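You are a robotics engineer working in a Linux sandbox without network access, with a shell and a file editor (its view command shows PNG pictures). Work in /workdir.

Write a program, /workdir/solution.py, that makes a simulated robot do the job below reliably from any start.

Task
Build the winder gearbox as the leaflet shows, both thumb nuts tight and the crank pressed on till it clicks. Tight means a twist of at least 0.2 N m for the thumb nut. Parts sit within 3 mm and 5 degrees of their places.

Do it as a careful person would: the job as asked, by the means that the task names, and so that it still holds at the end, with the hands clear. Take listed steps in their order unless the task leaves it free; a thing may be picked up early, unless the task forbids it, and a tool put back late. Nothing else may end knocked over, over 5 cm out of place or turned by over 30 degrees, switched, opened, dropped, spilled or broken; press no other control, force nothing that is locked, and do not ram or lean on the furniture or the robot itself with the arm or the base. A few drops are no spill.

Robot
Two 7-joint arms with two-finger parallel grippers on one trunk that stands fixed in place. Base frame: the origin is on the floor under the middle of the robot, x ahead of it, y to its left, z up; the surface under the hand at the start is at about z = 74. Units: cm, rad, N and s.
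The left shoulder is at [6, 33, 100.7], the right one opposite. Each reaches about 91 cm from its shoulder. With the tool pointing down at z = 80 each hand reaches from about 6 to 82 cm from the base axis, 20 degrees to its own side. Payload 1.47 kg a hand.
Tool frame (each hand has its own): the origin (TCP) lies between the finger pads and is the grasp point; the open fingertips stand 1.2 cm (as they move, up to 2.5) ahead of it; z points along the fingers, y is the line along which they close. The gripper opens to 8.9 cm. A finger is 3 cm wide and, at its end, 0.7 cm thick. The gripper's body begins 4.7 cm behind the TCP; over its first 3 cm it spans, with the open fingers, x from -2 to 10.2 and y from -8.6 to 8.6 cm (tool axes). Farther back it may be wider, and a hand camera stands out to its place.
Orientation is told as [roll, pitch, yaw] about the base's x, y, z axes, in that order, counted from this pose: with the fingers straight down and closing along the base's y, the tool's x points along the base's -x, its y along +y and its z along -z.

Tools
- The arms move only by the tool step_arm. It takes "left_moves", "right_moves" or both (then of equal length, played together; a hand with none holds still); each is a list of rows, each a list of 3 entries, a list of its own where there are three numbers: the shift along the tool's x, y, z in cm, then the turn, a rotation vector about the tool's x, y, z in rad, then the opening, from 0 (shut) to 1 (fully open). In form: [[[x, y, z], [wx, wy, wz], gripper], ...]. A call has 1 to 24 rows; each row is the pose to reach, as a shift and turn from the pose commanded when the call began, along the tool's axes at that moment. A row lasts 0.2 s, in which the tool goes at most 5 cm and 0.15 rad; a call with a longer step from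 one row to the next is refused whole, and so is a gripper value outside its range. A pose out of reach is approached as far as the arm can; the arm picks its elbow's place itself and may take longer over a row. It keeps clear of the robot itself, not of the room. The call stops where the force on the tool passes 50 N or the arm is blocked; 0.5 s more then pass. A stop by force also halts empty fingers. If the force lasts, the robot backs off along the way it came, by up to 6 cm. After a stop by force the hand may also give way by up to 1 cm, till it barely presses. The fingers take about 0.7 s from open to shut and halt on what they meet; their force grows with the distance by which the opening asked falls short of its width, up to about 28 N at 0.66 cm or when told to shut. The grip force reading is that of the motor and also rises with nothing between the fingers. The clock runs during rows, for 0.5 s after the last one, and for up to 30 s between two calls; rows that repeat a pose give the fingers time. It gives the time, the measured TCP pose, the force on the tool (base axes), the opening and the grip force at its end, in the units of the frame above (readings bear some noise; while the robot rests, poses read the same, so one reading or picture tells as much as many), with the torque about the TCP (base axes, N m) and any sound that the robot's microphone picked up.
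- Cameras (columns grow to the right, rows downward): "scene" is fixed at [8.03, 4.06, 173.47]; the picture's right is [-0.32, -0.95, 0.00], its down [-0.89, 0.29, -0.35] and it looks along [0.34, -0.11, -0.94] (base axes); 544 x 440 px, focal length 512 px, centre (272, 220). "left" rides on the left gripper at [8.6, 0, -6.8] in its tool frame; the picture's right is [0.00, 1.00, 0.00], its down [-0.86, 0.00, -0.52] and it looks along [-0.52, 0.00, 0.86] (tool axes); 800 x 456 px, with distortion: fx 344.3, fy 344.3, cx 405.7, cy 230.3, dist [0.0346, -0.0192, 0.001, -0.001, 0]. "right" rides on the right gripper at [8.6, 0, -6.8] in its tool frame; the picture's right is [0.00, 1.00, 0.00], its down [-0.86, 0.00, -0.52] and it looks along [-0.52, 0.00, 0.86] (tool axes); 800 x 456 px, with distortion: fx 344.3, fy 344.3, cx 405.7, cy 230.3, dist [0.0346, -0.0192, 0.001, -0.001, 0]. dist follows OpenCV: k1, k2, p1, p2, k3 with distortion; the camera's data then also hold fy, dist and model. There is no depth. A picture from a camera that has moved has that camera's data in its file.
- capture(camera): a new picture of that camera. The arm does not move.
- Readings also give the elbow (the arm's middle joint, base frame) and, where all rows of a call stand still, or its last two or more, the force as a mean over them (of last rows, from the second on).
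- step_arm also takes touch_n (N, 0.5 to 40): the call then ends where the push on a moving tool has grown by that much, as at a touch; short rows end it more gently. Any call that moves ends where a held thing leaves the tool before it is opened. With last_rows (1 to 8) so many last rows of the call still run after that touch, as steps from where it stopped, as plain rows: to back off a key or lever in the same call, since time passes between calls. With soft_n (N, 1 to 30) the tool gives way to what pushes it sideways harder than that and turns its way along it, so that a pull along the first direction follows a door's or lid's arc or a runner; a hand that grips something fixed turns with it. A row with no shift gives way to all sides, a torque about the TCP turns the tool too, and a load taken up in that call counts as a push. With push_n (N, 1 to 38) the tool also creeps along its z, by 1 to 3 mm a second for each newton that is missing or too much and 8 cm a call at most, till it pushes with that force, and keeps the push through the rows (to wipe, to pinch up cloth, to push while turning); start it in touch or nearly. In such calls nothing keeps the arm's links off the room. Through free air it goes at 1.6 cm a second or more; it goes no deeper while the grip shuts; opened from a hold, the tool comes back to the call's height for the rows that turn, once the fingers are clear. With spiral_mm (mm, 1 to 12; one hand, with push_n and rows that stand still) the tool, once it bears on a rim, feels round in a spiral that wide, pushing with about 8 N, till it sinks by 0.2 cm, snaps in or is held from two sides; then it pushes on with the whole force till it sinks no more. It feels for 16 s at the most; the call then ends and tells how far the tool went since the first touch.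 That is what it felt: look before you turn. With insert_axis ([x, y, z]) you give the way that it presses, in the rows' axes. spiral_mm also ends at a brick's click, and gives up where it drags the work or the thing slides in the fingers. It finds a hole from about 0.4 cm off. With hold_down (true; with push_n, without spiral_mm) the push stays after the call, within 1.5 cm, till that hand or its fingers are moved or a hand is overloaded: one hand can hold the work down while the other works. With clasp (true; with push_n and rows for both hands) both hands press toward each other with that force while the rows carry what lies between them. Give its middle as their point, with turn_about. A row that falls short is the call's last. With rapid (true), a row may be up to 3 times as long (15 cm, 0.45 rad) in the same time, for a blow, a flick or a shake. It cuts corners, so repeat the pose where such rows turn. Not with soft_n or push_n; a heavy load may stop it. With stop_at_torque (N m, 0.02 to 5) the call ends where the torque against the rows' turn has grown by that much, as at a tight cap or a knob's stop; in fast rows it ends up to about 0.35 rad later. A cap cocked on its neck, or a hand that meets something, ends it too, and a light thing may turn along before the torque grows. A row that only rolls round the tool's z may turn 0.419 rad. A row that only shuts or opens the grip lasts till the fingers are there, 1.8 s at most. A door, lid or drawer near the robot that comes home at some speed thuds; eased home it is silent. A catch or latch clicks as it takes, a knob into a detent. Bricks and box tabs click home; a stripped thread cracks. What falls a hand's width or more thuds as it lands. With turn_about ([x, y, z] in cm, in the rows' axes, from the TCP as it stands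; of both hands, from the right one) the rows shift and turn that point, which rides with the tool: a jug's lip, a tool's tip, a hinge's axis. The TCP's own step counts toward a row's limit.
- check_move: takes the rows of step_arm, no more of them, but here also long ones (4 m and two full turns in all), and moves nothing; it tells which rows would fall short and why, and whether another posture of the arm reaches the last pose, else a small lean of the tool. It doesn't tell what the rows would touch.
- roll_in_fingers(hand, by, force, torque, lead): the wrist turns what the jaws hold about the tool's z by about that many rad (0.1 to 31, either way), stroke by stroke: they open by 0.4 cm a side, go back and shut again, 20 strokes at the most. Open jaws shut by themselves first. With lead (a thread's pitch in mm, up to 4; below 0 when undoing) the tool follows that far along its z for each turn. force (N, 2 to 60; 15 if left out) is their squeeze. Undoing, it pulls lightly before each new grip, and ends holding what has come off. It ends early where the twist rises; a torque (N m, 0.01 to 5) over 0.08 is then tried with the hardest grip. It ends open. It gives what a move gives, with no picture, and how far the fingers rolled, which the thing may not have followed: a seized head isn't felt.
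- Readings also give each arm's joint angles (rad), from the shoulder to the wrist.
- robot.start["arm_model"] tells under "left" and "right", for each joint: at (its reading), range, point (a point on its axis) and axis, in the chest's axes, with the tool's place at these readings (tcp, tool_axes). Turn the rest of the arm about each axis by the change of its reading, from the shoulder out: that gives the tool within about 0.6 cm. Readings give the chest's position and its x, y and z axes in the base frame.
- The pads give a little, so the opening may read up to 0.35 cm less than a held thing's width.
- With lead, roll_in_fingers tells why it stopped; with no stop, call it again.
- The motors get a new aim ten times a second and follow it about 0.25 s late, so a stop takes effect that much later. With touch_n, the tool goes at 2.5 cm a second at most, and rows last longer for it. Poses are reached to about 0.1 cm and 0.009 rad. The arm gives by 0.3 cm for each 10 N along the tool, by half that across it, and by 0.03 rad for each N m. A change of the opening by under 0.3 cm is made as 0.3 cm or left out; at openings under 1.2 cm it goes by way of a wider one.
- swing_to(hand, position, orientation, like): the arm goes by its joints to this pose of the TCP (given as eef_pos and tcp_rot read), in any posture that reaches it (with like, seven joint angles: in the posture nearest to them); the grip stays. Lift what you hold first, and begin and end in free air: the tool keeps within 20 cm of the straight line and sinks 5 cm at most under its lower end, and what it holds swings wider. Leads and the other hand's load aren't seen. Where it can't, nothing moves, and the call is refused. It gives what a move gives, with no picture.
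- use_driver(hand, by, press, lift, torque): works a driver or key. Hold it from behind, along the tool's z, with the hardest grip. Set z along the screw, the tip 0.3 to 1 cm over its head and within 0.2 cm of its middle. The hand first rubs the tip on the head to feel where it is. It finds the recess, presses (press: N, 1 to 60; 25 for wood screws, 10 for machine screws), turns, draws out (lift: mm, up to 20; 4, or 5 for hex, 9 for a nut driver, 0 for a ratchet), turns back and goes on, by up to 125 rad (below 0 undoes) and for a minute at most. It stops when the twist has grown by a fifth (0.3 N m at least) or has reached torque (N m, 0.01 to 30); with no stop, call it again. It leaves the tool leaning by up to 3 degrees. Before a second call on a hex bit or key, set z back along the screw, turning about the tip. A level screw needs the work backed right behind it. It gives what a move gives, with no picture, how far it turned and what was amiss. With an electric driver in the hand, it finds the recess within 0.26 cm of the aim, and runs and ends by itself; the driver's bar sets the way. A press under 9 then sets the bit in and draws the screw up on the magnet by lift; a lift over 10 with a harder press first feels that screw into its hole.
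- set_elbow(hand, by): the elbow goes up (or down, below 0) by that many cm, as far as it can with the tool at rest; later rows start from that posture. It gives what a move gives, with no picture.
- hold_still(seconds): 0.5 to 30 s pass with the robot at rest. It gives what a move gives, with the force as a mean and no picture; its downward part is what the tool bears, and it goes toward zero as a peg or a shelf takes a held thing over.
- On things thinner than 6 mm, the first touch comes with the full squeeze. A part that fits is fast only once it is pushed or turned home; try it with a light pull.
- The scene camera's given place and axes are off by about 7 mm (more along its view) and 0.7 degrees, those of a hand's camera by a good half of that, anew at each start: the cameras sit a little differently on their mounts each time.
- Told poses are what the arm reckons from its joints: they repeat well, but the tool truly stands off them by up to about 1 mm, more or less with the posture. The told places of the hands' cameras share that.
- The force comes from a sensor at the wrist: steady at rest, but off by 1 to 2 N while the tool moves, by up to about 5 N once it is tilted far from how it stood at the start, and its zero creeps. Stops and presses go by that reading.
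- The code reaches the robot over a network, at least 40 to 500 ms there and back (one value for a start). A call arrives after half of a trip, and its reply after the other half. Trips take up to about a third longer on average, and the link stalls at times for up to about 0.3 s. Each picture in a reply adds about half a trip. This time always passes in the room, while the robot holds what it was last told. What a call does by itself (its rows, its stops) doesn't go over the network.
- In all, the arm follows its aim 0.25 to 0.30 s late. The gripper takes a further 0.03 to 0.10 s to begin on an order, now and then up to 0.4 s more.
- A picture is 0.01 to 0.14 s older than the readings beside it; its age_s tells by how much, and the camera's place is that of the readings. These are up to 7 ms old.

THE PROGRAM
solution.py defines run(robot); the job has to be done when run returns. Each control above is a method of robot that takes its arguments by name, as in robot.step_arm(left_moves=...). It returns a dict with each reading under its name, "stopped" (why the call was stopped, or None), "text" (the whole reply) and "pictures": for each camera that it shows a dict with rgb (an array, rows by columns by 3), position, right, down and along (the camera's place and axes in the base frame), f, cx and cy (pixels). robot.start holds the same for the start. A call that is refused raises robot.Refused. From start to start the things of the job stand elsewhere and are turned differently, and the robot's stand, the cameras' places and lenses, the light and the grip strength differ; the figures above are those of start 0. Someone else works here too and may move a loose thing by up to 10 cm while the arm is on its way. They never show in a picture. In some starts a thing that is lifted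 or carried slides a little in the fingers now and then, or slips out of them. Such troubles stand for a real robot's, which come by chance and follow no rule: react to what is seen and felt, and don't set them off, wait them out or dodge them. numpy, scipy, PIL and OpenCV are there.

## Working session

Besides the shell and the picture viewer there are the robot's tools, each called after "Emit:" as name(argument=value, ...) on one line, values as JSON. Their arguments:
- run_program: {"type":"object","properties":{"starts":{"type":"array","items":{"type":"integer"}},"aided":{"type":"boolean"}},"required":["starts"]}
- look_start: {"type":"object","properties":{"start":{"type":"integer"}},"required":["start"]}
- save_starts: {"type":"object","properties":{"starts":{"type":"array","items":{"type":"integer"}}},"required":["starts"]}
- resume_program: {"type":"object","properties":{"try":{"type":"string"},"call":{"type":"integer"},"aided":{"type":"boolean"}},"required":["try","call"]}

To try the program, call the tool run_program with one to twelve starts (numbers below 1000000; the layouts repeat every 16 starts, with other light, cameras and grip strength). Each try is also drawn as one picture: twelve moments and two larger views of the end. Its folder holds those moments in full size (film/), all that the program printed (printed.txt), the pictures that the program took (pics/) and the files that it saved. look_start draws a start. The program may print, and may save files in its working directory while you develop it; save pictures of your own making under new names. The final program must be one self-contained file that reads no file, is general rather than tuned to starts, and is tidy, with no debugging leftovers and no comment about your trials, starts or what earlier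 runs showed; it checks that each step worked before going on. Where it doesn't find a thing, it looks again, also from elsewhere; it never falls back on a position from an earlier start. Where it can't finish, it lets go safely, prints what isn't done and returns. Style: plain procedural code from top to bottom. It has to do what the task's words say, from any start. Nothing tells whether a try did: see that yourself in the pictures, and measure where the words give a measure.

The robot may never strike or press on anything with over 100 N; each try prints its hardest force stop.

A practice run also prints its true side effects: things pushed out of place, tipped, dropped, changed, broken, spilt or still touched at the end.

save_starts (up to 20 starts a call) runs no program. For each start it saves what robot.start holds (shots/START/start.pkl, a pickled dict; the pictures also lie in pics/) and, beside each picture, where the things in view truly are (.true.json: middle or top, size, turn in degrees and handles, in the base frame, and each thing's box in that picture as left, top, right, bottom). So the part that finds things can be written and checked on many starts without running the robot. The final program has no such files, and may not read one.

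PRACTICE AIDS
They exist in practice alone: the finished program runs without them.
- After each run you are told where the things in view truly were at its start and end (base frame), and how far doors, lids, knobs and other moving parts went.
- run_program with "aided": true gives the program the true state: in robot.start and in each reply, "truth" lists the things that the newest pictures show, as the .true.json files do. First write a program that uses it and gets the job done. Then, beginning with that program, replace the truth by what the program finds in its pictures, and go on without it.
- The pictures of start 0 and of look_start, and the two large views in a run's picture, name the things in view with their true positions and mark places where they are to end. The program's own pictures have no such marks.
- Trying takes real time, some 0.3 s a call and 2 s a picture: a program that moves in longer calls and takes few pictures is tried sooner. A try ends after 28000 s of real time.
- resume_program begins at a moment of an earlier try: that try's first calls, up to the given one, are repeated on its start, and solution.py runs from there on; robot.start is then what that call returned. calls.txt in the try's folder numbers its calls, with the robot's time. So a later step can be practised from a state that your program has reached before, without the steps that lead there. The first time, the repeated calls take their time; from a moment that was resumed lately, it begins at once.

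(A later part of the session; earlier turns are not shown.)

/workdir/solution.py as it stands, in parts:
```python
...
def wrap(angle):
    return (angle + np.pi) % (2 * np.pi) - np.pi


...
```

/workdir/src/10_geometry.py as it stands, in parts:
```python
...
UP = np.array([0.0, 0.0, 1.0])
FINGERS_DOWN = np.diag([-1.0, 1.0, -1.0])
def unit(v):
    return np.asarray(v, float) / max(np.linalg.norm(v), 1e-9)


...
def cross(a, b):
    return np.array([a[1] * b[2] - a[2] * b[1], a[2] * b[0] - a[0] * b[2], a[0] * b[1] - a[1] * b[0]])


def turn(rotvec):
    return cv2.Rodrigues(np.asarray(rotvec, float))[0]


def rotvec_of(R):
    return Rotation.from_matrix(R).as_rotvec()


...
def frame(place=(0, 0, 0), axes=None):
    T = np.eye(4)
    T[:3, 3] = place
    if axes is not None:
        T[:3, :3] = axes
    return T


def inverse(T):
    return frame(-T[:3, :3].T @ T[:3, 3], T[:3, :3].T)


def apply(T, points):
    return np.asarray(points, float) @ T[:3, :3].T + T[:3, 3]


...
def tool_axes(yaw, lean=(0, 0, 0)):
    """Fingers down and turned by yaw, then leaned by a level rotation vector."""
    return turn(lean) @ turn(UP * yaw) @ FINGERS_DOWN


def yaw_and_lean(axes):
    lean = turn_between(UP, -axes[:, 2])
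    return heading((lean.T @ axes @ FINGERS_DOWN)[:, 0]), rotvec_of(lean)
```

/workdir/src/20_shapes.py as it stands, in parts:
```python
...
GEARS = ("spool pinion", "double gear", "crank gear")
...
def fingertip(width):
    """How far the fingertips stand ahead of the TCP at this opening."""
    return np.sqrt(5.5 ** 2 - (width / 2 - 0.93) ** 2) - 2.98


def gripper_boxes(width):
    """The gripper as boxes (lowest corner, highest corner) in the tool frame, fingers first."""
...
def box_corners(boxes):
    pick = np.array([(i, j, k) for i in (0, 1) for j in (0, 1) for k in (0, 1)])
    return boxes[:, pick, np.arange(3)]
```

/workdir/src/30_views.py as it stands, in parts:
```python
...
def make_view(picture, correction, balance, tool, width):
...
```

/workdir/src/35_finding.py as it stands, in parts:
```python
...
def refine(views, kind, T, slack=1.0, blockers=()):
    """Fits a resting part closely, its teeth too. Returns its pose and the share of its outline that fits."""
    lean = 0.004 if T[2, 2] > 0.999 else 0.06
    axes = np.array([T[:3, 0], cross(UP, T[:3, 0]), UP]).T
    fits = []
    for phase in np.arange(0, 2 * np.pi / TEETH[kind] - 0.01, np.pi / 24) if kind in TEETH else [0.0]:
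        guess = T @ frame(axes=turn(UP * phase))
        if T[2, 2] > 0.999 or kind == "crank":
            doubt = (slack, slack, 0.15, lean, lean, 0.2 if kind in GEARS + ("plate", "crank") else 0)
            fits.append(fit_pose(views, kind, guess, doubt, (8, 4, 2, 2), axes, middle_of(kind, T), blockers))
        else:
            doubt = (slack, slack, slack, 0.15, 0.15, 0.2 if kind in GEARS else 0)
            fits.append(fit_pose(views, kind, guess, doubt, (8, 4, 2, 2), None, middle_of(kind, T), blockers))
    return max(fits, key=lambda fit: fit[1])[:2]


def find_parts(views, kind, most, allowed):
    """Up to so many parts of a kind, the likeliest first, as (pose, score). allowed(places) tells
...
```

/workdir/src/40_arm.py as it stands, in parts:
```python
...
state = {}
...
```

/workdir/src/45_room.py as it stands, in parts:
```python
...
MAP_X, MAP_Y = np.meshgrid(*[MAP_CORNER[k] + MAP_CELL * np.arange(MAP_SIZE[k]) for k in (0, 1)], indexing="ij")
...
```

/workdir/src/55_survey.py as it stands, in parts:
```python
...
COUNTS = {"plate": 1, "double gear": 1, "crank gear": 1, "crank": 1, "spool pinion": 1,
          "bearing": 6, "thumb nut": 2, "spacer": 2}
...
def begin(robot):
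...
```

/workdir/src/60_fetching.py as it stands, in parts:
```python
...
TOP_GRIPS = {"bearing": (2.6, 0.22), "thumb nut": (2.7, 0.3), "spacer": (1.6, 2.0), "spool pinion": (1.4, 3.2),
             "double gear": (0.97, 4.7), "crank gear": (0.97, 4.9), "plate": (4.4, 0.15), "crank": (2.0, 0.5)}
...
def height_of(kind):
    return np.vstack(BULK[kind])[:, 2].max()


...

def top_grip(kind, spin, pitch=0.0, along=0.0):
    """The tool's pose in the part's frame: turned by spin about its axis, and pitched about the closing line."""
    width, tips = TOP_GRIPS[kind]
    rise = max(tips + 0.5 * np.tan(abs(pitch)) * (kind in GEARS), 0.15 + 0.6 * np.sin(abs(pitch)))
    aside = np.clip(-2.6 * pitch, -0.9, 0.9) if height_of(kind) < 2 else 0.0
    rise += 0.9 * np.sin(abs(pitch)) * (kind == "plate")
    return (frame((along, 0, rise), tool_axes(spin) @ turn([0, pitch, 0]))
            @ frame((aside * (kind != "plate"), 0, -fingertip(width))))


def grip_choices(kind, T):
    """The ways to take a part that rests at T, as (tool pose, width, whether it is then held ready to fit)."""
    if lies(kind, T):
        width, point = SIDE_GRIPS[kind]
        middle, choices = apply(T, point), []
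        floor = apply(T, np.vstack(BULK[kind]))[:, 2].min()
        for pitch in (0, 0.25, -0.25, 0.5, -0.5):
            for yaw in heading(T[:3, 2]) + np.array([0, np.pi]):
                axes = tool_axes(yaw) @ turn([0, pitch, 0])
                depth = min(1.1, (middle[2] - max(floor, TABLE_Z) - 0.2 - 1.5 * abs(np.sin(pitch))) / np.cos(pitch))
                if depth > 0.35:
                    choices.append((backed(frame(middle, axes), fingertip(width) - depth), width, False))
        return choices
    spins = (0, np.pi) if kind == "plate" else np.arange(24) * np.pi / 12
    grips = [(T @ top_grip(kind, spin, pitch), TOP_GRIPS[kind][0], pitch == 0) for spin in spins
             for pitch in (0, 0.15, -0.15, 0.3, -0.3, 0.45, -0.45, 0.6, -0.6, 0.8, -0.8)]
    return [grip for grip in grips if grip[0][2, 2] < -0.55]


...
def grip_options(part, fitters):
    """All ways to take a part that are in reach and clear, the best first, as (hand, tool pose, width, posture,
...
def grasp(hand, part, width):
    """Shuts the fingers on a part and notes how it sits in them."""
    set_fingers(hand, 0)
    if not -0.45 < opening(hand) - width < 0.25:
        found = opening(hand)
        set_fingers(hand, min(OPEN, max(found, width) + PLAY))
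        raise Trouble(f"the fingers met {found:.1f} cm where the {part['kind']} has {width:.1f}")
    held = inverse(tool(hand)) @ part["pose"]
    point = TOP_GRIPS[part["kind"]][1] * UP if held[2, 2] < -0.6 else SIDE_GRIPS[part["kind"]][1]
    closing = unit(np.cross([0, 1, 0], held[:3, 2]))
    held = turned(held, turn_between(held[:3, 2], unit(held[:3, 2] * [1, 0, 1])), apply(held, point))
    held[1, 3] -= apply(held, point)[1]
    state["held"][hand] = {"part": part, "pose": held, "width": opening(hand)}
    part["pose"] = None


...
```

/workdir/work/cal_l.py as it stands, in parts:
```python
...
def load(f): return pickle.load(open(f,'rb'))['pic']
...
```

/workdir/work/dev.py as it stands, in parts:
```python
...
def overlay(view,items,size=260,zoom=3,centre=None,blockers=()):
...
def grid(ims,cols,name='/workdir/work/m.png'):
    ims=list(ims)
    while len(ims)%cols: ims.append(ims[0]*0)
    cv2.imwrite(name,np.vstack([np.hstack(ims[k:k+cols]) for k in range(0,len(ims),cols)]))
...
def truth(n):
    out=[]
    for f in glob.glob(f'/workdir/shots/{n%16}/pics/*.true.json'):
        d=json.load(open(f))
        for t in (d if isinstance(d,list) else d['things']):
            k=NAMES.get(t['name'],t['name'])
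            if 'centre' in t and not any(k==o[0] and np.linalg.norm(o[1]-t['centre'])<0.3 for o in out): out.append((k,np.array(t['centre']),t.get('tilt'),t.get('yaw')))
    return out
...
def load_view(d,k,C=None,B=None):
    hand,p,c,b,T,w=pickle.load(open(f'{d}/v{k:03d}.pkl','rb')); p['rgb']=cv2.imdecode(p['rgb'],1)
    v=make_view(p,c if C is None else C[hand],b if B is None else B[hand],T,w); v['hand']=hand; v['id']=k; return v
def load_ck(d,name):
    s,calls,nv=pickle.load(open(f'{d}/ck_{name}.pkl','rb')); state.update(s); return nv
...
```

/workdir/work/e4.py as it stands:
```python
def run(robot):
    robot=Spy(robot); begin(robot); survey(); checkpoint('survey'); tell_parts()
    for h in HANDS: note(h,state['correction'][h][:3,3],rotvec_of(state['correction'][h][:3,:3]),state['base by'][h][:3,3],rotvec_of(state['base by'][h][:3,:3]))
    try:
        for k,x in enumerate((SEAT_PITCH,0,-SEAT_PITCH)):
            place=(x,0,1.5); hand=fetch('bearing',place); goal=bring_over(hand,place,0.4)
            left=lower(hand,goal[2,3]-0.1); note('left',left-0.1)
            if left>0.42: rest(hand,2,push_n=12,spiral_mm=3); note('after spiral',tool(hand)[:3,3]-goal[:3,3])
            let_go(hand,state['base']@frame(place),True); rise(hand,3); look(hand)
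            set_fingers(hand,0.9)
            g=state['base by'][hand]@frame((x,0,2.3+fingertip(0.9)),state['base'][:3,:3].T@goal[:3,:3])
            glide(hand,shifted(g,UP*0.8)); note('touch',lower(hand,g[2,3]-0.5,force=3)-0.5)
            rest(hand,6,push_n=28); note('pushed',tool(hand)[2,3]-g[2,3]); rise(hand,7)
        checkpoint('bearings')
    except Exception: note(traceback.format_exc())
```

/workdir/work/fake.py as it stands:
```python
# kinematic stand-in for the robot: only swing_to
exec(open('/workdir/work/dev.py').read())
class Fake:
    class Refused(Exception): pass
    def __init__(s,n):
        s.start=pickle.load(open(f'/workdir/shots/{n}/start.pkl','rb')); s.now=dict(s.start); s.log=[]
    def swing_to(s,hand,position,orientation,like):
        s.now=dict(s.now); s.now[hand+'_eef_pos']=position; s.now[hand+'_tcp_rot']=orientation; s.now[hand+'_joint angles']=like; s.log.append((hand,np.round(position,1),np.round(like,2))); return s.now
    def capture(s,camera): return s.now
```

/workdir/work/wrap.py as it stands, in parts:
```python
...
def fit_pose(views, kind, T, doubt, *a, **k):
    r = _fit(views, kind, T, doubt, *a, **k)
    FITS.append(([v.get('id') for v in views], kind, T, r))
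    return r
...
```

```bash
cd /workdir && python3 - <<'EOF'
import re
p='src/60_fetching.py'; s=open(p).read()
old=s[s.index('    width, tips = TOP_GRIPS[kind]\n    rise'):s.index('def grip_choices')]
new='''    width, tips = TOP_GRIPS[kind]
    aside = np.clip(2.6 * pitch, -0.9, 0.9) if kind in ("bearing", "thumb nut") else 0.0
    dip = (1.5 - abs(aside)) * np.sin(abs(pitch))
    rise = tips + 0.5 * dip if kind in GEARS else max(tips, 0.15 + dip)
    return frame(rise * UP, tool_axes(spin) @ turn([0, pitch, 0])) @ frame((aside, 0, -fingertip(width)))


'''
s=s.replace(old,new).replace('def top_grip(kind, spin, pitch=0.0, along=0.0):','def top_grip(kind, spin, pitch=0.0):')
s=s.replace('    closing = unit(np.cross([0, 1, 0], held[:3, 2]))\n','')
open(p,'w').write(s)
p='src/35_finding.py'; s=open(p).read()
s=s.replace('''    lean = 0.004 if T[2, 2] > 0.999 else 0.06
''','''    lean, height = 0.06 * (kind == "crank"), 0.15 * (kind in GEARS + ("crank",))
''').replace("doubt = (slack, slack, 0.15, lean, lean,","doubt = (slack, slack, height, lean, lean,")
open(p,'w').write(s)
EOF
cat > /tmp/t.py <<'EOF'
exec(open('/workdir/work/fake.py').read())
for kind in ('bearing','thumb nut','plate','spool pinion'):
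  for pitch in (0,.15,.3,.6,.8):
    g=top_grip(kind,0,pitch); c=apply(g,box_corners(gripper_boxes(TOP_GRIPS[kind][0]))[0]); print(kind,pitch,c[c[:,2].argmin()])
r=Fake(0); begin(r); load_ck('/workdir/runs/010_start0','survey')
for p in state['parts']:
    if p['kind']=='thumb nut':
        t=time.time(); o=grip_options(p,['left','right']); print(p['pose'][:3,3],len(o),time.time()-t)
        for c in o[:3]: print(c[0],c[1],yaw_and_lean(c[2][:3,:3]),c[-1])
# undersides in truth
import collections
Z=collections.defaultdict(list)
for n in range(16):
    for k,c,t,y in truth(n):
        if k in COUNTS and (t or 0)<5: Z[k].append(round(c[2]-height_of(k)/2,1))
for k in Z: print(k,collections.Counter(Z[k]))
EOF
python3 /tmp/t.py
```

```text
bearing 0 [1.5  1.3  0.22]
bearing 0.15 [1.098 1.3   0.15 ]
bearing 0.3 [0.688 1.3   0.15 ]
bearing 0.6 [0.495 1.3   0.15 ]
bearing 0.8 [0.418 1.3   0.15 ]
thumb nut 0 [1.5  1.35 0.3 ]
thumb nut 0.15 [1.098 1.35  0.15 ]
thumb nut 0.3 [0.688 1.35  0.15 ]
thumb nut 0.6 [0.495 1.35  0.15 ]
thumb nut 0.8 [0.418 1.35  0.15 ]
plate 0 [1.5  2.2  0.15]
plate 0.15 [1.483 2.2   0.15 ]
plate 0.3 [1.433 2.2   0.15 ]
plate 0.6 [1.238 2.2   0.15 ]
plate 0.8 [1.045 2.2   0.15 ]
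spool pinion 0 [1.5 0.7 3.2]
spool pinion 0.15 [1.483 0.7   3.088]
spool pinion 0.3 [1.433 0.7   2.978]
spool pinion 0.6 [1.238 0.7   2.777]
spool pinion 0.8 [1.045 0.7   2.662]
[ 47.714 -43.151  73.965] 46 1.5906586647033691
16.55582989060804 right (np.float64(-1.8326247932608353), array([-0.29 ,  0.078,  0.   ])) put down
16.61124380282621 right (np.float64(-2.0944398809625797), array([-0.26,  0.15,  0.  ])) put down
16.74696846332676 right (np.float64(-1.5708077237086517), array([-0.3, -0. ,  0. ])) put down
[28.022 -6.09  73.947] 290 0.2922811508178711
2.3395017807412386 left (np.float64(0.523598775599057), array([-0.001,  0.   ,  0.   ])) fit
2.404962193853562 left (np.float64(0.26179938779990763), array([-0.001,  0.   ,  0.   ])) fit
2.47042135014726 left (np.float64(7.581694810478193e-13), array([-0.001,  0.   ,  0.   ])) fit
crank gear Counter({np.float64(74.0): 10, np.float64(74.2): 4, np.float64(74.4): 1})
double gear Counter({np.float64(74.0): 12, np.float64(74.3): 2, np.float64(74.4): 1})
spool pinion Counter({np.float64(74.0): 12, np.float64(74.3): 2})
bearing Counter({np.float64(74.0): 96})
plate Counter({np.float64(74.0): 16})
spacer Counter({np.float64(74.0): 30, np.float64(74.3): 2})
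thumb nut Counter({np.float64(74.0): 32})
```

```bash
cd /workdir && sed -i 's/0.15 \* (kind in GEARS + ("crank",))/0.15 * (kind in GEARS + ("crank", "spacer"))/' src/35_finding.py && cat >> work/e4.py <<'EOF'
    try: open('/workdir/runs/010_start0/ck_survey.pkl','rb').read(10); print('can read')
    except Exception as e: print('cannot read',e)
    import os; print(os.getcwd())
EOF
cat > work/build.sh <<'EOF'
#!/bin/bash
cd /workdir; for f in src/*.py; do cat $f; echo; echo; done > /tmp/_s.py; cat /tmp/_s.py work/wrap.py work/$1.py > solution.py; python3 -c "import ast;ast.parse(open('/workdir/solution.py').read())"
EOF
chmod +x work/build.sh; work/build.sh e4
```

```text
(no output)
```

Emit:
run_program(starts=[0])

```text
start 0: the program ran to its end; ended at 213 s after 118 calls; force stops 0; side effects: gb bearing4 is still touched; picture: runs/011_start0/film.png
truly, at the start (base frame, cm): crank gear middle [67.8, 23.0, 77.9], turned 9.0 degrees; double gear middle [48.2, 28.7, 77.0], turned 162.0 degrees; spool pinion middle [47.5, 18.3, 77.3], turned -5.0 degrees; ball bearing middle [32.3, -27.7, 74.4], turned 153.0 degrees; ball bearing middle [38.7, -14.9, 74.4], turned 76.0 degrees; ball bearing middle [32.0, -36.5, 74.4], turned 152.0 degrees; ball bearing middle [45.0, -31.0, 74.4], turned 55.0 degrees; ball bearing middle [52.0, -26.3, 74.4], turned -136.0 degrees; ball bearing middle [57.5, -9.4, 74.4], turned -51.0 degrees; bearing plate middle [37.5, 11.9, 74.4], turned -92.0 degrees; spacer tube middle [37.5, -6.1, 76.0], turned 173.0 degrees; spacer tube middle [57.5, 12.7, 76.0], turned 134.0 degrees; thumb nut middle [28.1, -6.1, 74.6], turned -164.0 degrees; thumb nut middle [47.9, -43.2, 74.6], turned -137.0 degrees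; crank middle [32.7, 27.9, 74.9], turned -94.0 degrees; gear holder middle [47.3, 16.4, 74.7], turned -87.0 degrees
truly, at the end (base frame, cm): crank gear middle [67.8, 23.0, 77.9], turned 9.0 degrees; double gear middle [48.2, 28.7, 77.0], turned 162.0 degrees; spool pinion middle [47.5, 18.3, 77.3], turned -5.0 degrees; ball bearing middle [48.4, -10.7, 75.9], turned 156.0 degrees; ball bearing middle [38.7, -14.9, 74.4], turned 76.0 degrees; ball bearing middle [26.5, -32.0, 74.4], turned 166.0 degrees; ball bearing middle [44.8, -31.0, 78.0], turned 55.0 degrees; ball bearing middle [48.4, -7.0, 75.9], turned -135.0 degrees; ball bearing middle [57.5, -9.4, 74.4], turned -51.0 degrees; bearing plate middle [37.5, 11.9, 74.4], turned -92.0 degrees; spacer tube middle [37.5, -6.1, 76.0], turned 173.0 degrees; spacer tube middle [57.5, 12.7, 76.0], turned 134.0 degrees; thumb nut middle [28.1, -6.1, 74.6], turned -164.0 degrees; thumb nut middle [47.9, -43.2, 74.6], turned -137.0 degrees; crank middle [32.7, 27.9, 74.9], turned -94.0 degrees; gearbox base middle [48.4, -7.1, 77.8], turned -90.0 degrees
truly, parts that move: brown mailer right inner wall turns from 90 (shut) to 0 (open) degrees: 0 at the start, 0 to 0 on the way, 0 at the end
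can read
/workdir/runs/011_start0
```

```bash
cd /workdir && sed -n '/CHECKPOINT survey/,$p' runs/011_start0/log.txt | cut -c1-250
```

```text
CHECKPOINT survey call 35
    plate (array([37.333, 11.961, 74.45 ]), 0)
    double gear (array([48.11 , 28.723, 77.023]), 0)
    crank gear (array([67.763, 23.058, 77.983]), 0)
    crank (array([32.593, 27.887, 74.82 ]), 91)
    spool pinion (array([47.461, 18.403, 77.267]), 0)
    bearing (array([57.495, -9.385, 74.4  ]), 0)
    bearing (array([ 38.623, -14.868,  74.4  ]), 0)
    bearing (array([ 44.882, -31.043,  74.4  ]), 0)
    bearing (array([ 32.194, -27.707,  74.4  ]), 0)
    bearing (array([ 31.89 , -36.457,  74.4  ]), 0)
    bearing (array([ 51.863, -26.266,  74.4  ]), 0)
    thumb nut (array([ 47.739, -43.179,  74.6  ]), 0)
    thumb nut (array([28.096, -6.124, 74.6  ]), 0)
    spacer (array([37.389, -6.074, 75.973]), 0)
    spacer (array([57.444, 12.781, 75.928]), 0)
left [ 0.1   -0.027  0.571] [-0.006 -0.005  0.002] [48.467 -6.986 74.   ] [ 0.    0.   -1.57]
right [-0.338  0.135  0.371] [-0.003 -0.002  0.002] [48.393 -6.983 74.   ] [ 0.    0.   -1.57]
FETCH bearing [ 31.89  -36.457  74.   ] right fit 1.736477739506543 (np.float64(-1.8325957145938505), array([0., 0., 0.]))
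  #36 76s step r [36.12, -7.62, 93.3] [0.389, -0.532, -0.109] F [0.2, -0.4, 0.9] Mz 0.05 w 3.92   
  #37 78s swin r [31.89, -36.53, 87.76] [-0.002, 0.002, -1.833] F [-0.2, 0.2, -0.2] Mz 0.01 w 3.92   
  view 17 right
  #39 80s step r [31.81, -36.37, 79.5] [-0.002, -0.002, -1.831] F [0.2, -0.2, 0.0] Mz 0.01 w 3.92   
  view 18 right
TROUBLE the bearing is not where it was
FETCH bearing [ 27.404 -32.742  74.   ] right fit 1.4914040851487962 (np.float64(-2.0943951023935794), array([-0.,  0.,  0.]))
  #41 85s step r [31.84, -36.38, 79.5] [0.002, 0.0, -1.831] F [0.2, 0.1, 0.1] Mz 0.02 w 3.92   
  #42 86s swin r [27.39, -32.69, 87.73] [0.0, 0.0, -2.091] F [0.0, -0.1, -0.1] Mz 0.01 w 3.92   
  view 19 right
TROUBLE the bearing is not where it was
FETCH bearing [ 32.194 -27.707  74.   ] right fit 1.605265091787621 (np.float64(-1.570796326794826), array([ 0., -0.,  0.]))
  #44 94s step r [27.4, -32.7, 87.72] [-0.003, 0.002, -2.093] F [0.1, -0.3, -0.2] Mz 0.02 w 3.92   
  #45 96s swin r [32.27, -27.65, 87.73] [0.002, -0.004, -1.573] F [0.3, 0.0, -0.2] Mz 0.01 w 3.92   
  view 20 right
  #47 98s step r [32.07, -27.66, 79.53] [-0.002, 0.005, -1.566] F [0.1, 0.0, -0.3] Mz 0.02 w 3.92   
  view 21 right
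  #49 99s step r [32.18, -27.66, 77.87] [-0.003, -0.003, -1.576] F [0.3, -0.1, -0.3] Mz 0.02 w 3.92   
  #50 101s step r [32.15, -27.66, 76.76] [0.0, 0.005, -1.568] F [0.0, -0.1, -0.1] Mz 0.02 w 3.92 {'touch_n': 3}  
  #51 102s step r [32.15, -27.66, 76.78] [0.002, 0.005, -1.568] F [0.0, -0.2, 0.4] Mz 0.02 w 2.59   
  #52 103s step r [32.13, -27.65, 80.25] [0.002, 0.005, -1.568] F [0.0, -0.1, -0.2] Mz 0.01 w 2.59   
  #53 105s swin r [40.44, -16.9, 88.01] [-0.049, 0.098, -1.565] F [0.1, -0.5, -0.2] Mz 0.01 w 2.59   
  #54 106s swin r [48.43, -10.57, 86.94] [0.0, 0.007, -1.572] F [0.2, -0.1, -0.5] Mz 0.02 w 2.59   
  #55 107s step r [48.37, -10.74, 81.21] [0.002, 0.007, -1.572] F [0.0, 0.1, -0.3] Mz 0.02 w 2.59   
  view 22 right
   held bearing 0.8321167883211679 [-0.005  0.     2.78 ] [ 0.117 -0.133  2.678] [ 0.005 -0.    -1.   ] [ 0.018  0.    -1.   ]
   base 0.9368421052631579 190 [ 0.017 -0.011 -0.002] [-0.    -0.    -0.001]
  #57 109s step r [48.52, -10.76, 78.89] [0.0, 0.014, -1.565] F [-0.1, -0.3, -0.6] Mz 0.02 w 2.59   
  #58 110s step r [48.53, -10.75, 78.89] [0.0, 0.014, -1.565] F [-0.1, -0.2, -0.4] Mz 0.02 w 2.59   
  #59 110s step r [48.53, -10.75, 78.89] [0.0, 0.014, -1.565] F [0.0, 0.1, -0.2] Mz 0.02 w 2.59   
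  #60 111s step r [48.53, -10.75, 78.9] [0.0, 0.014, -1.565] F [0.1, -0.1, -0.2] Mz 0.02 w 2.59   
  #61 112s step r [48.6, -10.84, 78.82] [0.0, 0.014, -1.565] F [-0.2, -0.2, -0.5] Mz 0.02 w 2.59   
  #62 113s step r [48.57, -10.77, 78.86] [0.0, 0.014, -1.565] F [0.1, -0.2, -0.2] Mz 0.01 w 2.59   
  #63 115s step r [48.53, -10.74, 78.79] [0.0, 0.014, -1.565] F [-0.2, -0.2, 0.1] Mz 0.01 w 2.59 {'touch_n': 4} stopped in row 4 (right hand): the force on the tool changed by as much as was asked; the commanded pose now lies on the row's line, as fa
left 0.6164876860892804
  #64 126s step r [48.34, -10.68, 78.51] [0.0, 0.0, -1.543] F [0.4, 0.4, -0.3] Mz 0.02 w 2.59 {'push_n': 12, 'spiral_mm': 3} stopped in row 2 (right hand): it sank and bears again, or is held from two sides; the commanded pose is now the measured one
after spiral [-0.201  0.109  0.336]
  #65 127s step r [48.34, -10.69, 78.51] [0.0, 0.0, -1.543] F [0.1, -0.1, -0.1] Mz 0.01 w 3.89   
  #66 128s step r [48.33, -10.77, 81.49] [0.0, 0.0, -1.543] F [-0.2, -0.2, -0.2] Mz 0.02 w 3.89   
  view 23 right
  #68 130s step r [48.31, -10.72, 81.46] [0.0, 0.0, -1.543] F [0.1, 0.0, -0.2] Mz 0.02 w 0.95   
  #69 131s step r [48.47, -10.55, 79.67] [-0.002, 0.017, -1.566] F [-0.3, 0.1, -0.2] Mz 0.02 w 0.95   
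  #70 134s step r [48.49, -10.61, 78.8] [-0.002, 0.015, -1.566] F [0.0, 0.0, 0.3] Mz 0.02 w 0.95 {'touch_n': 3} stopped in row 11 (right hand): the force on the tool changed by as much as was asked; the commanded pose now lies on the row's line, as f
touch 0.0009854900721393278
  #71 136s step r [48.89, -10.53, 78.8] [0.003, 0.018, -1.572] F [-2.8, -3.9, 24.4] Mz 0.0 w 1.01 {'push_n': 28}  
pushed 0.0009854900721393278
  #72 137s step r [48.4, -10.6, 84.42] [0.0, 0.021, -1.569] F [0.1, 0.1, -0.1] Mz 0.02 w 1.01   
FETCH bearing [ 51.863 -26.266  74.   ] right fit 2.1997277213030824 (np.float64(-1.5707963267946954), array([-0., -0.,  0.]))
  #73 145s step r [48.43, -10.6, 84.4] [0.0, 0.021, -1.569] F [0.1, -0.3, 0.1] Mz 0.02 w 3.89   
  #74 146s swin r [46.78, -10.49, 88.43] [-0.002, 0.016, -1.569] F [-0.2, -0.3, 0.1] Mz 0.02 w 3.89   
  #75 148s swin r [51.85, -26.38, 87.74] [0.0, 0.0, -1.574] F [0.3, -0.2, 0.1] Mz 0.01 w 3.89   
  view 24 right
  #77 149s step r [51.94, -26.19, 79.43] [-0.002, 0.0, -1.572] F [0.3, 0.1, 0.0] Mz 0.02 w 3.89   
  view 25 right
  #79 150s step r [51.84, -26.19, 77.92] [0.0, 0.002, -1.572] F [0.1, 0.0, -0.2] Mz 0.02 w 3.89   
  #80 151s step r [51.82, -26.21, 77.94] [0.0, 0.002, -1.572] F [0.1, 0.1, 0.1] Mz 0.02 w 3.89   
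  #81 152s step r [51.9, -26.34, 77.94] [0.0, 0.002, -1.572] F [-0.1, 0.0, -0.1] Mz 0.02 w 3.89   
  #82 153s step r [51.87, -26.2, 77.95] [0.0, 0.0, -1.564] F [0.3, 0.1, 0.2] Mz 0.02 w 3.89   
  #83 154s step r [51.81, -26.32, 77.81] [0.0, 0.002, -1.564] F [-0.1, -0.3, 0.0] Mz 0.01 w 3.89   
  #84 155s step r [51.94, -26.23, 77.93] [0.0, 0.0, -1.564] F [-0.1, -0.1, 0.0] Mz 0.02 w 3.89   
  #85 157s step r [51.79, -26.24, 76.74] [0.0, 0.002, -1.573] F [0.2, -0.1, 0.1] Mz 0.02 w 3.89 {'touch_n': 3}  
  #86 158s step r [51.79, -26.25, 76.76] [0.0, 0.002, -1.573] F [0.0, 0.0, 0.2] Mz 0.02 w 2.52   
  #87 159s step r [51.76, -26.26, 80.23] [-0.002, 0.002, -1.574] F [-0.3, 0.1, 0.1] Mz 0.01 w 2.52   
  #88 161s swin r [49.65, -15.42, 87.22] [-0.009, 0.008, -1.566] F [-0.2, -0.3, -0.4] Mz 0.01 w 2.52   
  #89 162s swin r [48.41, -6.95, 86.93] [0.0, 0.0, -1.567] F [0.1, 0.0, -0.4] Mz 0.01 w 2.52   
  #90 163s step r [48.37, -7.02, 81.24] [-0.002, 0.005, -1.578] F [0.0, -0.3, -0.3] Mz 0.01 w 2.52   
  view 26 right
   held bearing 0.8592592592592593 [-0.011  0.     2.76 ] [ 0.059 -0.139  2.661] [ 0.002 -0.    -1.   ] [ 0.017  0.    -1.   ]
   base 0.9230769230769231 130 [-0.076 -0.039  0.002] [ 0.    -0.    -0.001]
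  #92 164s step r [48.47, -7.13, 78.78] [0.0, 0.014, -1.567] F [0.0, -0.1, 0.0] Mz 0.02 w 2.52   
  #93 165s step r [48.45, -7.1, 78.87] [0.0, 0.012, -1.567] F [0.1, 0.0, -0.2] Mz 0.01 w 2.52   
  #94 167s step r [48.48, -7.1, 78.76] [0.0, 0.012, -1.567] F [-0.2, -0.1, 0.3] Mz 0.02 w 2.52 {'touch_n': 4} stopped in row 5 (right hand): the force on the tool changed by as much as was asked; the commanded pose now lies on the row's line, as far 
left 0.5976129255403265
  #95 178s step r [48.47, -6.86, 78.53] [-0.021, -0.007, -1.578] F [-0.7, -1.0, 1.5] Mz 0.02 w 2.52 {'push_n': 12, 'spiral_mm': 3} stopped in row 2 (right hand): it sank and bears again, or is held from two sides; the commanded pose is now the measur
after spiral [0.014 0.266 0.368]
  #96 180s step r [48.46, -6.86, 78.52] [-0.021, -0.005, -1.578] F [0.1, -0.3, 0.1] Mz 0.01 w 3.83   
  #97 180s step r [48.46, -6.93, 81.51] [-0.019, -0.005, -1.578] F [-0.1, -0.2, 0.1] Mz 0.01 w 3.83   
  view 27 right
  #99 182s step r [48.48, -6.9, 81.5] [-0.021, -0.005, -1.578] F [0.1, -0.2, 0.0] Mz 0.01 w 0.88   
  #100 183s step r [48.43, -6.91, 79.57] [0.002, 0.014, -1.571] F [0.1, 0.2, 0.3] Mz 0.02 w 0.88   
  #101 186s step r [48.43, -6.91, 78.81] [0.002, 0.014, -1.571] F [0.1, -0.3, 0.4] Mz 0.02 w 0.88 {'touch_n': 3} stopped in row 11 (right hand): the force on the tool changed by as much as was asked; the commanded pose now lies on the row's line, as 
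touch 0.010985490072144444
  #102 188s step r [48.52, -6.91, 78.77] [-0.002, 0.01, -1.573] F [-10.6, -7.2, 28.4] Mz 0.01 w 1.04 {'push_n': 28}  
pushed -0.02901450992786181
  #103 189s step r [48.4, -6.98, 84.46] [0.004, 0.014, -1.573] F [0.2, -0.3, 0.0] Mz 0.02 w 0.88   
FETCH bearing [ 44.882 -31.043  74.   ] right fit 2.4308492245237505 (np.float64(-1.5707963267952374), array([-0., -0.,  0.]))
  #104 197s step r [48.41, -6.97, 84.45] [0.002, 0.014, -1.571] F [0.1, -0.2, -0.2] Mz 0.02 w 3.89   
  #105 198s swin r [46.85, -7.44, 88.49] [0.004, 0.016, -1.571] F [0.2, -0.1, 0.2] Mz 0.01 w 3.89   
  #106 201s swin r [44.88, -31.05, 87.69] [0.0, 0.0, -1.567] F [0.2, 0.0, 0.0] Mz 0.01 w 3.89   
  view 28 right
  #108 203s step r [44.84, -30.91, 79.55] [-0.002, 0.0, -1.574] F [0.1, -0.3, 0.1] Mz 0.01 w 3.89   
  view 29 right
  #110 204s step r [44.89, -31.05, 77.95] [0.0, 0.0, -1.574] F [0.2, -0.1, -0.1] Mz 0.01 w 3.89   
  #111 205s step r [44.91, -30.94, 77.9] [0.0, 0.0, -1.574] F [0.3, -0.4, 0.1] Mz 0.02 w 3.89   
  #112 206s step r [44.89, -31.04, 77.87] [0.0, 0.0, -1.574] F [-0.2, 0.1, 0.0] Mz 0.02 w 3.89   
  #113 207s step r [44.91, -30.94, 77.89] [0.0, 0.0, -1.574] F [0.1, -0.2, 0.1] Mz 0.01 w 3.89   
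  #114 208s step r [44.91, -30.95, 77.89] [0.0, 0.0, -1.574] F [-0.3, -0.1, 0.2] Mz 0.01 w 3.89   
  #115 210s step r [44.84, -31.03, 76.7] [0.0, 0.0, -1.566] F [0.0, 0.1, 0.0] Mz 0.02 w 3.89 {'touch_n': 3}  
  #116 211s step r [44.85, -31.05, 76.72] [0.0, 0.0, -1.566] F [0.2, 0.0, -0.1] Mz 0.02 w 2.56   
  #117 212s step r [44.77, -30.99, 80.29] [0.0, 0.0, -1.566] F [0.1, -0.2, -0.2] Mz 0.01 w 2.56   
  #118 swing_to REFUSED it found no way there; nothing moved
Traceback (most recent call last):
  File "solution.py", line 734, in call
    state["now"] = getattr(state["robot"], control)(**arguments)
                   ~~~~~~~~~~~~~~~~~~~~~~~~~~~~~~~~^^^^^^^^^^^^^
  File "solution.py", line 1276, in f
    try: r = getattr(s.r, name)(**kw)
             ~~~~~~~~~~~~~~~~~~^^^^^^
Refused: it found no way there; nothing moved

During handling of the above exception, another exception occurred:

Traceback (most recent call last):
  File "solution.py", line 1314, in run
    place=(x,0,1.5); hand=fetch('bearing',place); goal=bring_over(hand,place,0.4)
                                                       ~~~~~~~~~~^^^^^^^^^^^^^^^^
  File "solution.py", line 1224, in bring_over
    travel(hand, high, posture, load_of(hand))
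    ~~~~~~^^^^^^^^^^^^^^^^^^^^^^^^^^^^^^^^^^^^
  File "solution.py", line 853, in travel
    stopped = call("swing_to", hand=hand, position=T[:3, 3].tolist(), orientation=angles.tolist(), like=posture.tolist())
  File "solution.py", line 736, in call
    raise Trouble(f"{control} was refused: {refusal}")
<run_path>.Trouble: swing_to was refused: it found no way there; nothing moved
```

```bash
cd /workdir && tail -3 runs/011_start0/calls.txt | cut -c1-600; cat > /tmp/t.py <<'EOF'
exec(open('/workdir/work/dev.py').read())
d='/workdir/runs/011_start0'; load_ck(d,'survey')
ims=[]
for k,h in ((22,[0.117,-0.133,2.678]),(26,[0.059,-0.139,2.661])):
    v=load_view(d,k); T=v['tool']@frame(h,np.diag([1,-1,-1.]))
    ims.append(overlay(v,[('bearing',T),('base',state['base by']['right'])],size=300,zoom=3))
for k in (18,19):
    v=load_view(d,k); T=frame((26.5,-32.0,74))
    ims.append(overlay(v,[('bearing',T)],size=300,zoom=3))
grid(ims,2)
EOF
python3 /tmp/t.py
```

```text
115 209.9 s step_arm
116 211.2 s step_arm
117 212.5 s step_arm
```

View /workdir/work/m.png

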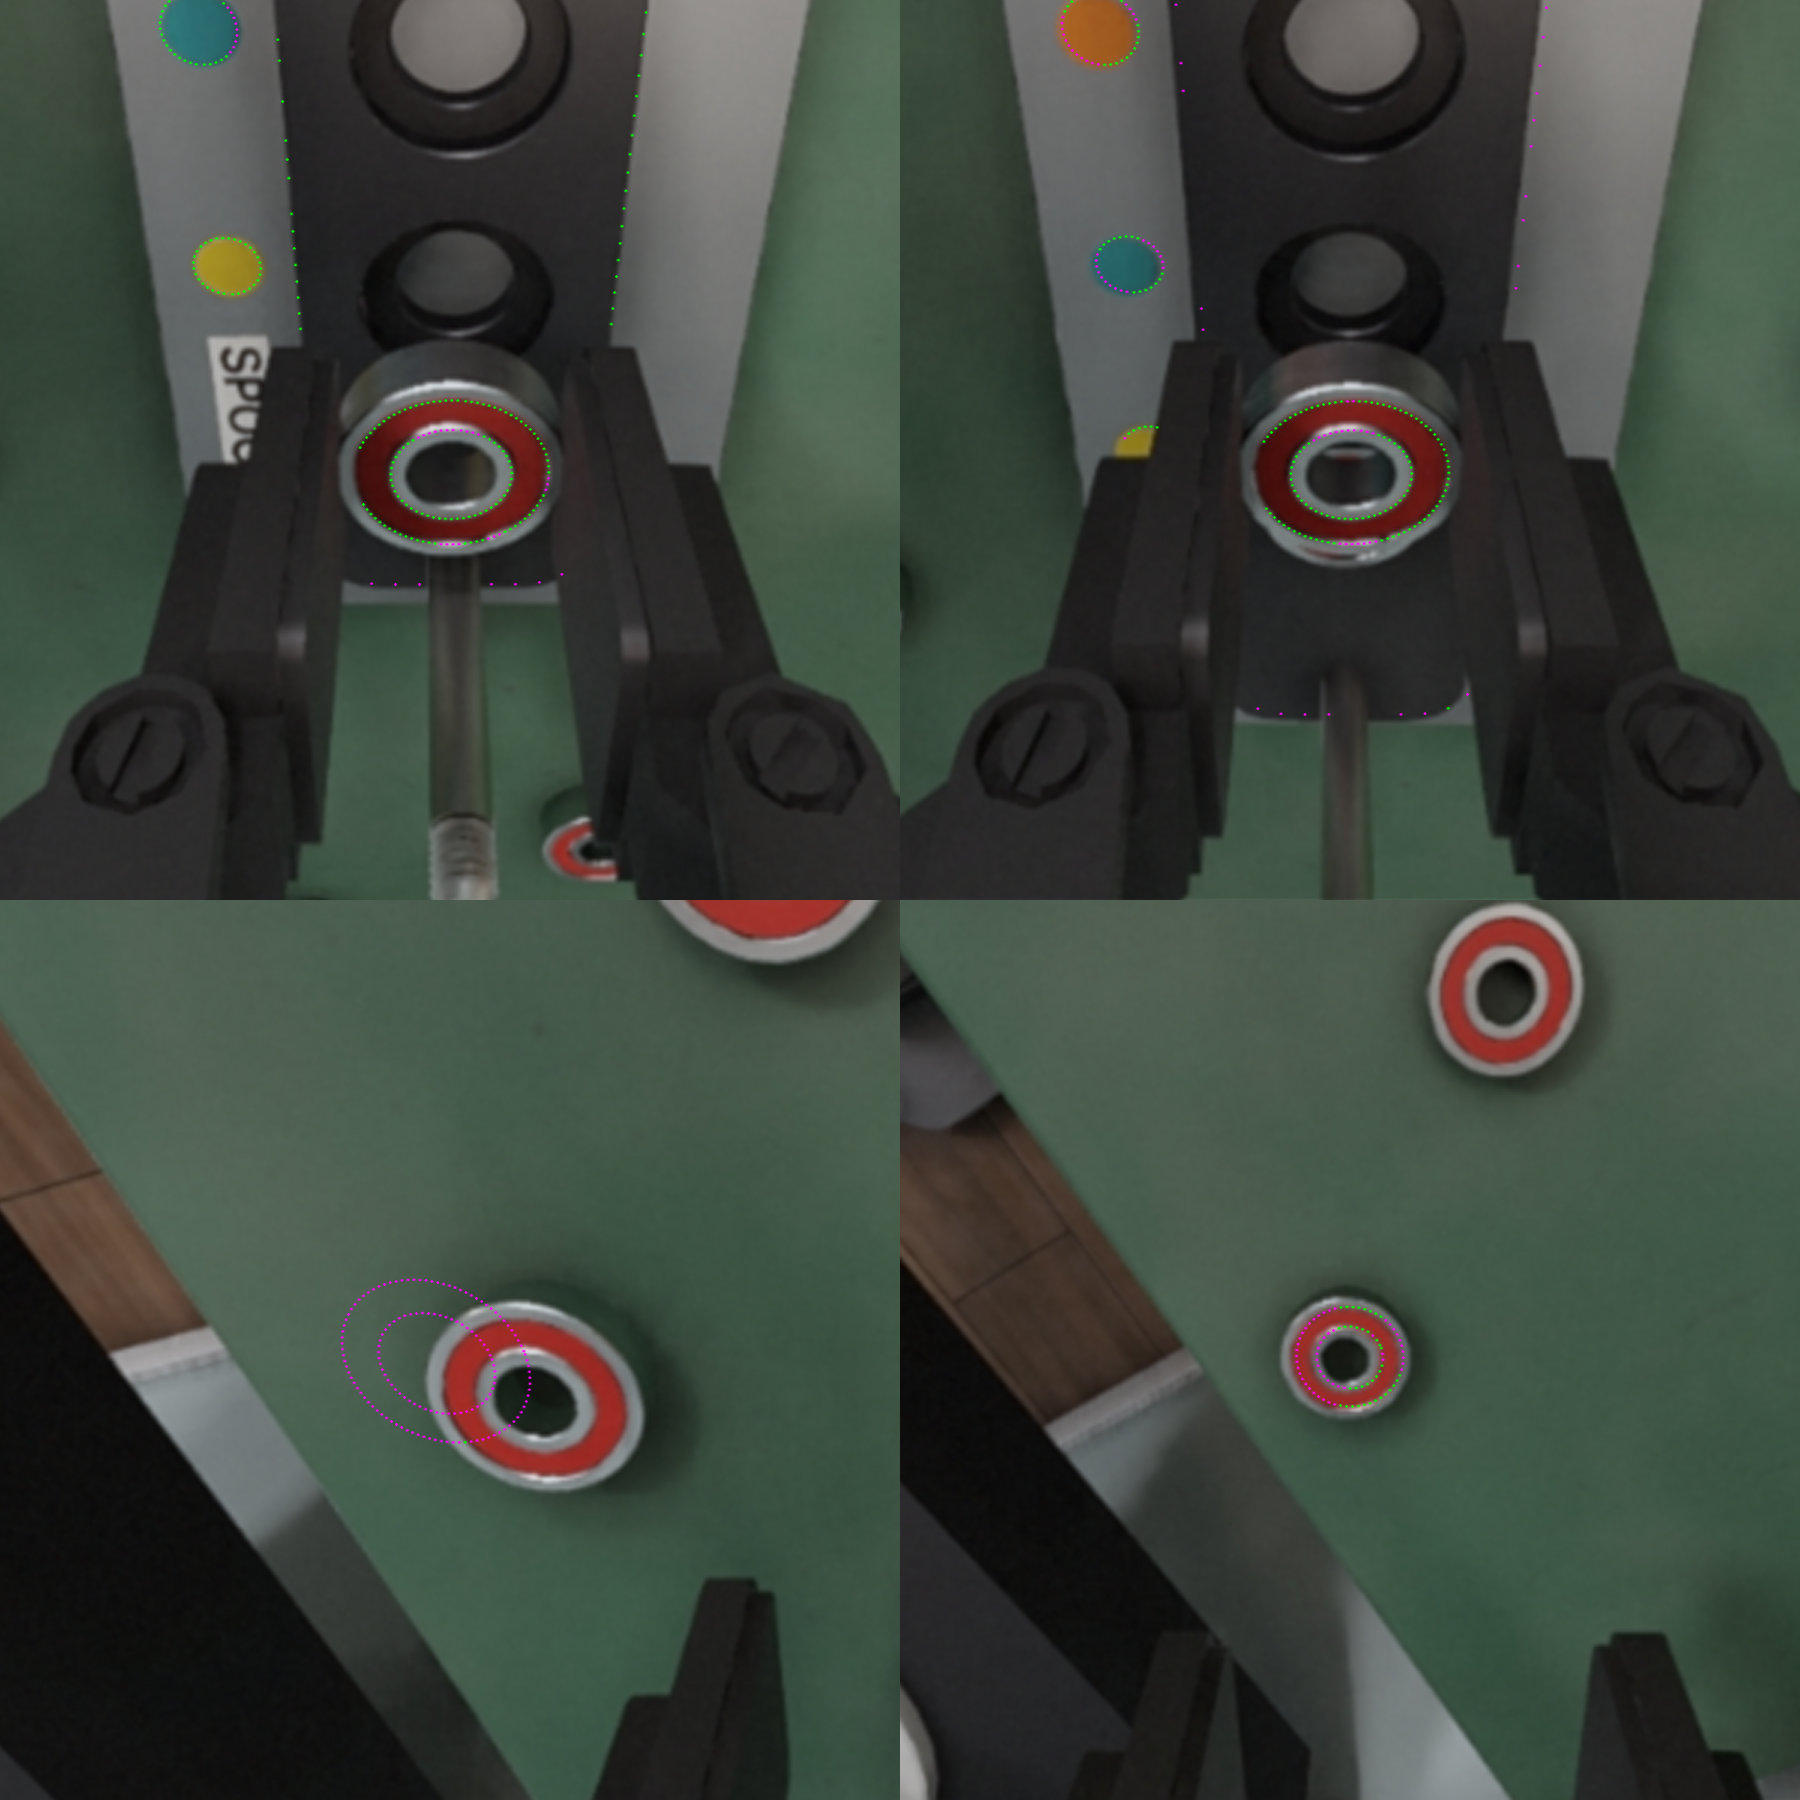

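```bash
cd /workdir && cat > /tmp/t.py <<'EOF'
exec(open('/workdir/work/dev.py').read())
d='/workdir/runs/011_start0'; load_ck(d,'survey')
print('front',MAP_X[state['table']].min())
for k in (17,18,20,21,22,23,24,25,26,27,28,29):
    v=load_view(d,k); m=inverse(v['tool'])@v['told']; print(k,m[:3,3],rotvec_of(m[:3,:3]))
Q=[]
for f in glob.glob('/workdir/runs/00[4-7]*/*.pkl'):
    x=pickle.load(open(f,'rb'))
    if isinstance(x,dict) and 'last' in x: Q.append(x['last']['right_joint angles']);Q.append(x['last']['left_joint angles'])
Q=np.unique(np.array(Q),axis=0); print(Q.shape); print(Q[:4])
st=np.arange(0.0012,0.006,0.0000005)
for j in range(7):
    q=np.unique(Q[:,j]); s=np.abs(np.exp(2j*np.pi*q[None]/st[:,None]).mean(1)); print(j,len(q),st[s.argmax()],s.max())
v=load_view(d,19)
print(find_parts([v],'bearing',2,lambda p:np.ones(len(p),bool)))
print(json.load(open(d+'/pics/000_right.json')))
EOF
python3 /tmp/t.py; ls runs/011_start0/pics | tail -3; cat runs/011_start0/pics/$(ls runs/011_start0/pics | grep json | tail -1)
```

```text
front 23.5
17 [ 8.694 -0.076 -6.782] [-0.428 -0.428  1.527]
18 [ 8.662 -0.078 -6.797] [-0.426 -0.424  1.53 ]
20 [ 8.663 -0.136 -6.785] [-0.426 -0.426  1.529]
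21 [ 8.655 -0.122 -6.797] [-0.427 -0.426  1.529]
22 [ 8.677 -0.097 -6.77 ] [-0.424 -0.427  1.528]
23 [ 8.746 -0.087 -6.75 ] [-0.426 -0.428  1.528]
24 [ 8.77  -0.088 -6.8  ] [-0.425 -0.424  1.527]
25 [ 8.78  -0.204 -6.82 ] [-0.427 -0.425  1.529]
26 [ 8.693 -0.126 -6.746] [-0.426 -0.426  1.527]
27 [ 8.717 -0.052 -6.784] [-0.426 -0.428  1.528]
28 [ 8.69  -0.047 -6.82 ] [-0.426 -0.426  1.528]
29 [ 8.65  -0.081 -6.78 ] [-0.427 -0.426  1.529]
(78, 7)
[[-1.728  0.066  2.051  2.634 -0.108  0.546  1.984]
 [-1.658  0.087  1.976  2.641 -0.152  0.536  2.023]
 [-1.588 -1.712  1.072  1.955  1.51   2.084  3.058]
 [-1.588 -1.71   1.072  1.955  1.51   2.084  3.056]]
0 63 0.0023420000000001513 0.5448594679270995
1 64 0.0023420000000001513 0.6606896365844457
2 66 0.0017455000000000723 0.7286264618109304
3 61 0.0023405000000001515 0.5133676080337571
4 69 0.0023420000000001513 0.56374798045204
5 60 0.0023420000000001513 0.5653338986167403
6 64 0.0023415000000001516 0.5204388217046723
[(array([[  1.   ,  -0.   ,   0.   ,  26.408],
       [  0.   ,   1.   ,   0.   , -31.962],
       [ -0.   ,  -0.   ,   1.   ,  74.   ],
       [  0.   ,   0.   ,   0.   ,   1.   ]]), np.float64(0.9480297097551913)), (array([[  1.   ,  -0.   ,  -0.   ,  32.156],
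       [  0.   ,   1.   ,   0.   , -27.651],
       [  0.   ,  -0.   ,   1.   ,  74.   ],
       [  0.   ,   0.   ,   0.   ,   1.   ]]), np.float64(0.9368793661451105))]
{'position': [35.79, -31.61, 111.59], 'right': [0.0001, 1.0, -0.0004], 'down': [0.8566, 0.0001, 0.516], 'along': [0.516, -0.0003, -0.8566], 'f': 344.3, 'cx': 405.7, 'cy': 230.3, 'fy': 344.3, 'dist': [0.0346, -0.0192, 0.001, -0.001, 0], 'model': 'radial', 'age_s': 0.02}
131_right.png
133_right.json
133_right.png
{"position": [44.8, -22.26, 86.33], "right": [1.0, -0.0036, -0.0012], "down": [-0.0024, -0.8555, 0.5177], "along": [-0.0028, -0.5177, -0.8555], "f": 344.3, "cx": 405.7, "cy": 230.3, "fy": 344.3, "dist": [0.0346, -0.0192, 0.001, -0.001, 0], "model": "radial", "age_s": 0.035}
```

```bash
cd /workdir && cat > /tmp/t.py <<'EOF'
exec(open('/workdir/work/dev.py').read())
d='/workdir/runs/011_start0'; load_ck(d,'survey')
V=[load_view(d,k,state['correction'],state['balance']) for k in range(1,30)]
V=[v for v in V if v['hand']=='right']
M=np.array([inverse(v['tool'])@v['told'] for v in V]); mount=frame(M[:,:3,3].mean(0),Rotation.from_matrix(M[:,:3,:3]).mean().as_matrix())
print(mount[:3,3],M[:,:3,3].std(0))
s=pickle.load(open('/workdir/shots/0/start.pkl','rb')); v=make_view(s['pictures']['right'],np.eye(4),1,frame(s['right_eef_pos'],Rotation.from_euler('xyz',s['right_tcp_rot']).as_matrix()@FINGERS_DOWN),8.8); print((inverse(v['tool'])@v['told'])[:3,3])
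B=state['base by']['right']
for v in V:
    out=[]
    for pose in (v['pose'],v['tool']@mount@state['correction']['right']):
        w=dict(v,pose=pose,maps={})
        T,sh,n=fit_pose([w],'base',B,(0.3,0.3,0,0,0,0.01),(4,2,2))
        out+=[T[:2,3]-B[:2,3],round(rotvec_of(T[:3,:3]@B[:3,:3].T)[2],4),round(sh,2)]
    if sh>0.5: print(v['id'],*out)
for k,h in ((22,[0.117,-0.133,2.678]),(26,[0.059,-0.139,2.661])):
    v=load_view(d,k); print(apply(inverse(v['told']@inverse(mount))@v['tool'],h))
EOF
python3 /tmp/t.py
```

```text
[ 8.686 -0.06  -6.799] [0.05  0.075 0.025]
[ 8.74  0.03 -6.79]
1 [-0.006 -0.051] -0.0001 0.98 [0.082 0.001] 0.0014 0.97
2 [-0.003 -0.012] 0.0003 1.0 [ 0.082 -0.113] 0.0002 1.0
3 [ 0.002 -0.032] -0.0004 1.0 [ 0.045 -0.016] -0.0017 1.0
4 [ 0.02  -0.042] -0.0026 1.0 [ 0.037 -0.054] -0.002 1.0
13 [ 0.006 -0.001] 0.0003 1.0 [ 0.128 -0.106] 0.0006 1.0
14 [-0.001  0.004] -0.0001 1.0 [0.093 0.048] -0.0007 1.0
15 [ 0.001 -0.003] -0.0006 1.0 [ 0.023 -0.008] 0.001 1.0
16 [0.008 0.013] 0.0008 1.0 [ 0.119 -0.056] 0.0013 1.0
22 [ 0.016 -0.012] -0.001 0.93 [ 0.072 -0.012] -0.0003 0.9
23 [-0.079 -0.064] -0.0068 0.97 [-0.033 -0.119] -0.0066 0.91
26 [-0.088 -0.051] -0.0037 0.93 [-0.037 -0.08 ] -0.0076 0.86
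27 [-0.116 -0.078] -0.006 0.93 [-0.116 -0.097] -0.0065 1.0
[ 0.122 -0.084  2.646]
[ 0.057 -0.087  2.614]
```

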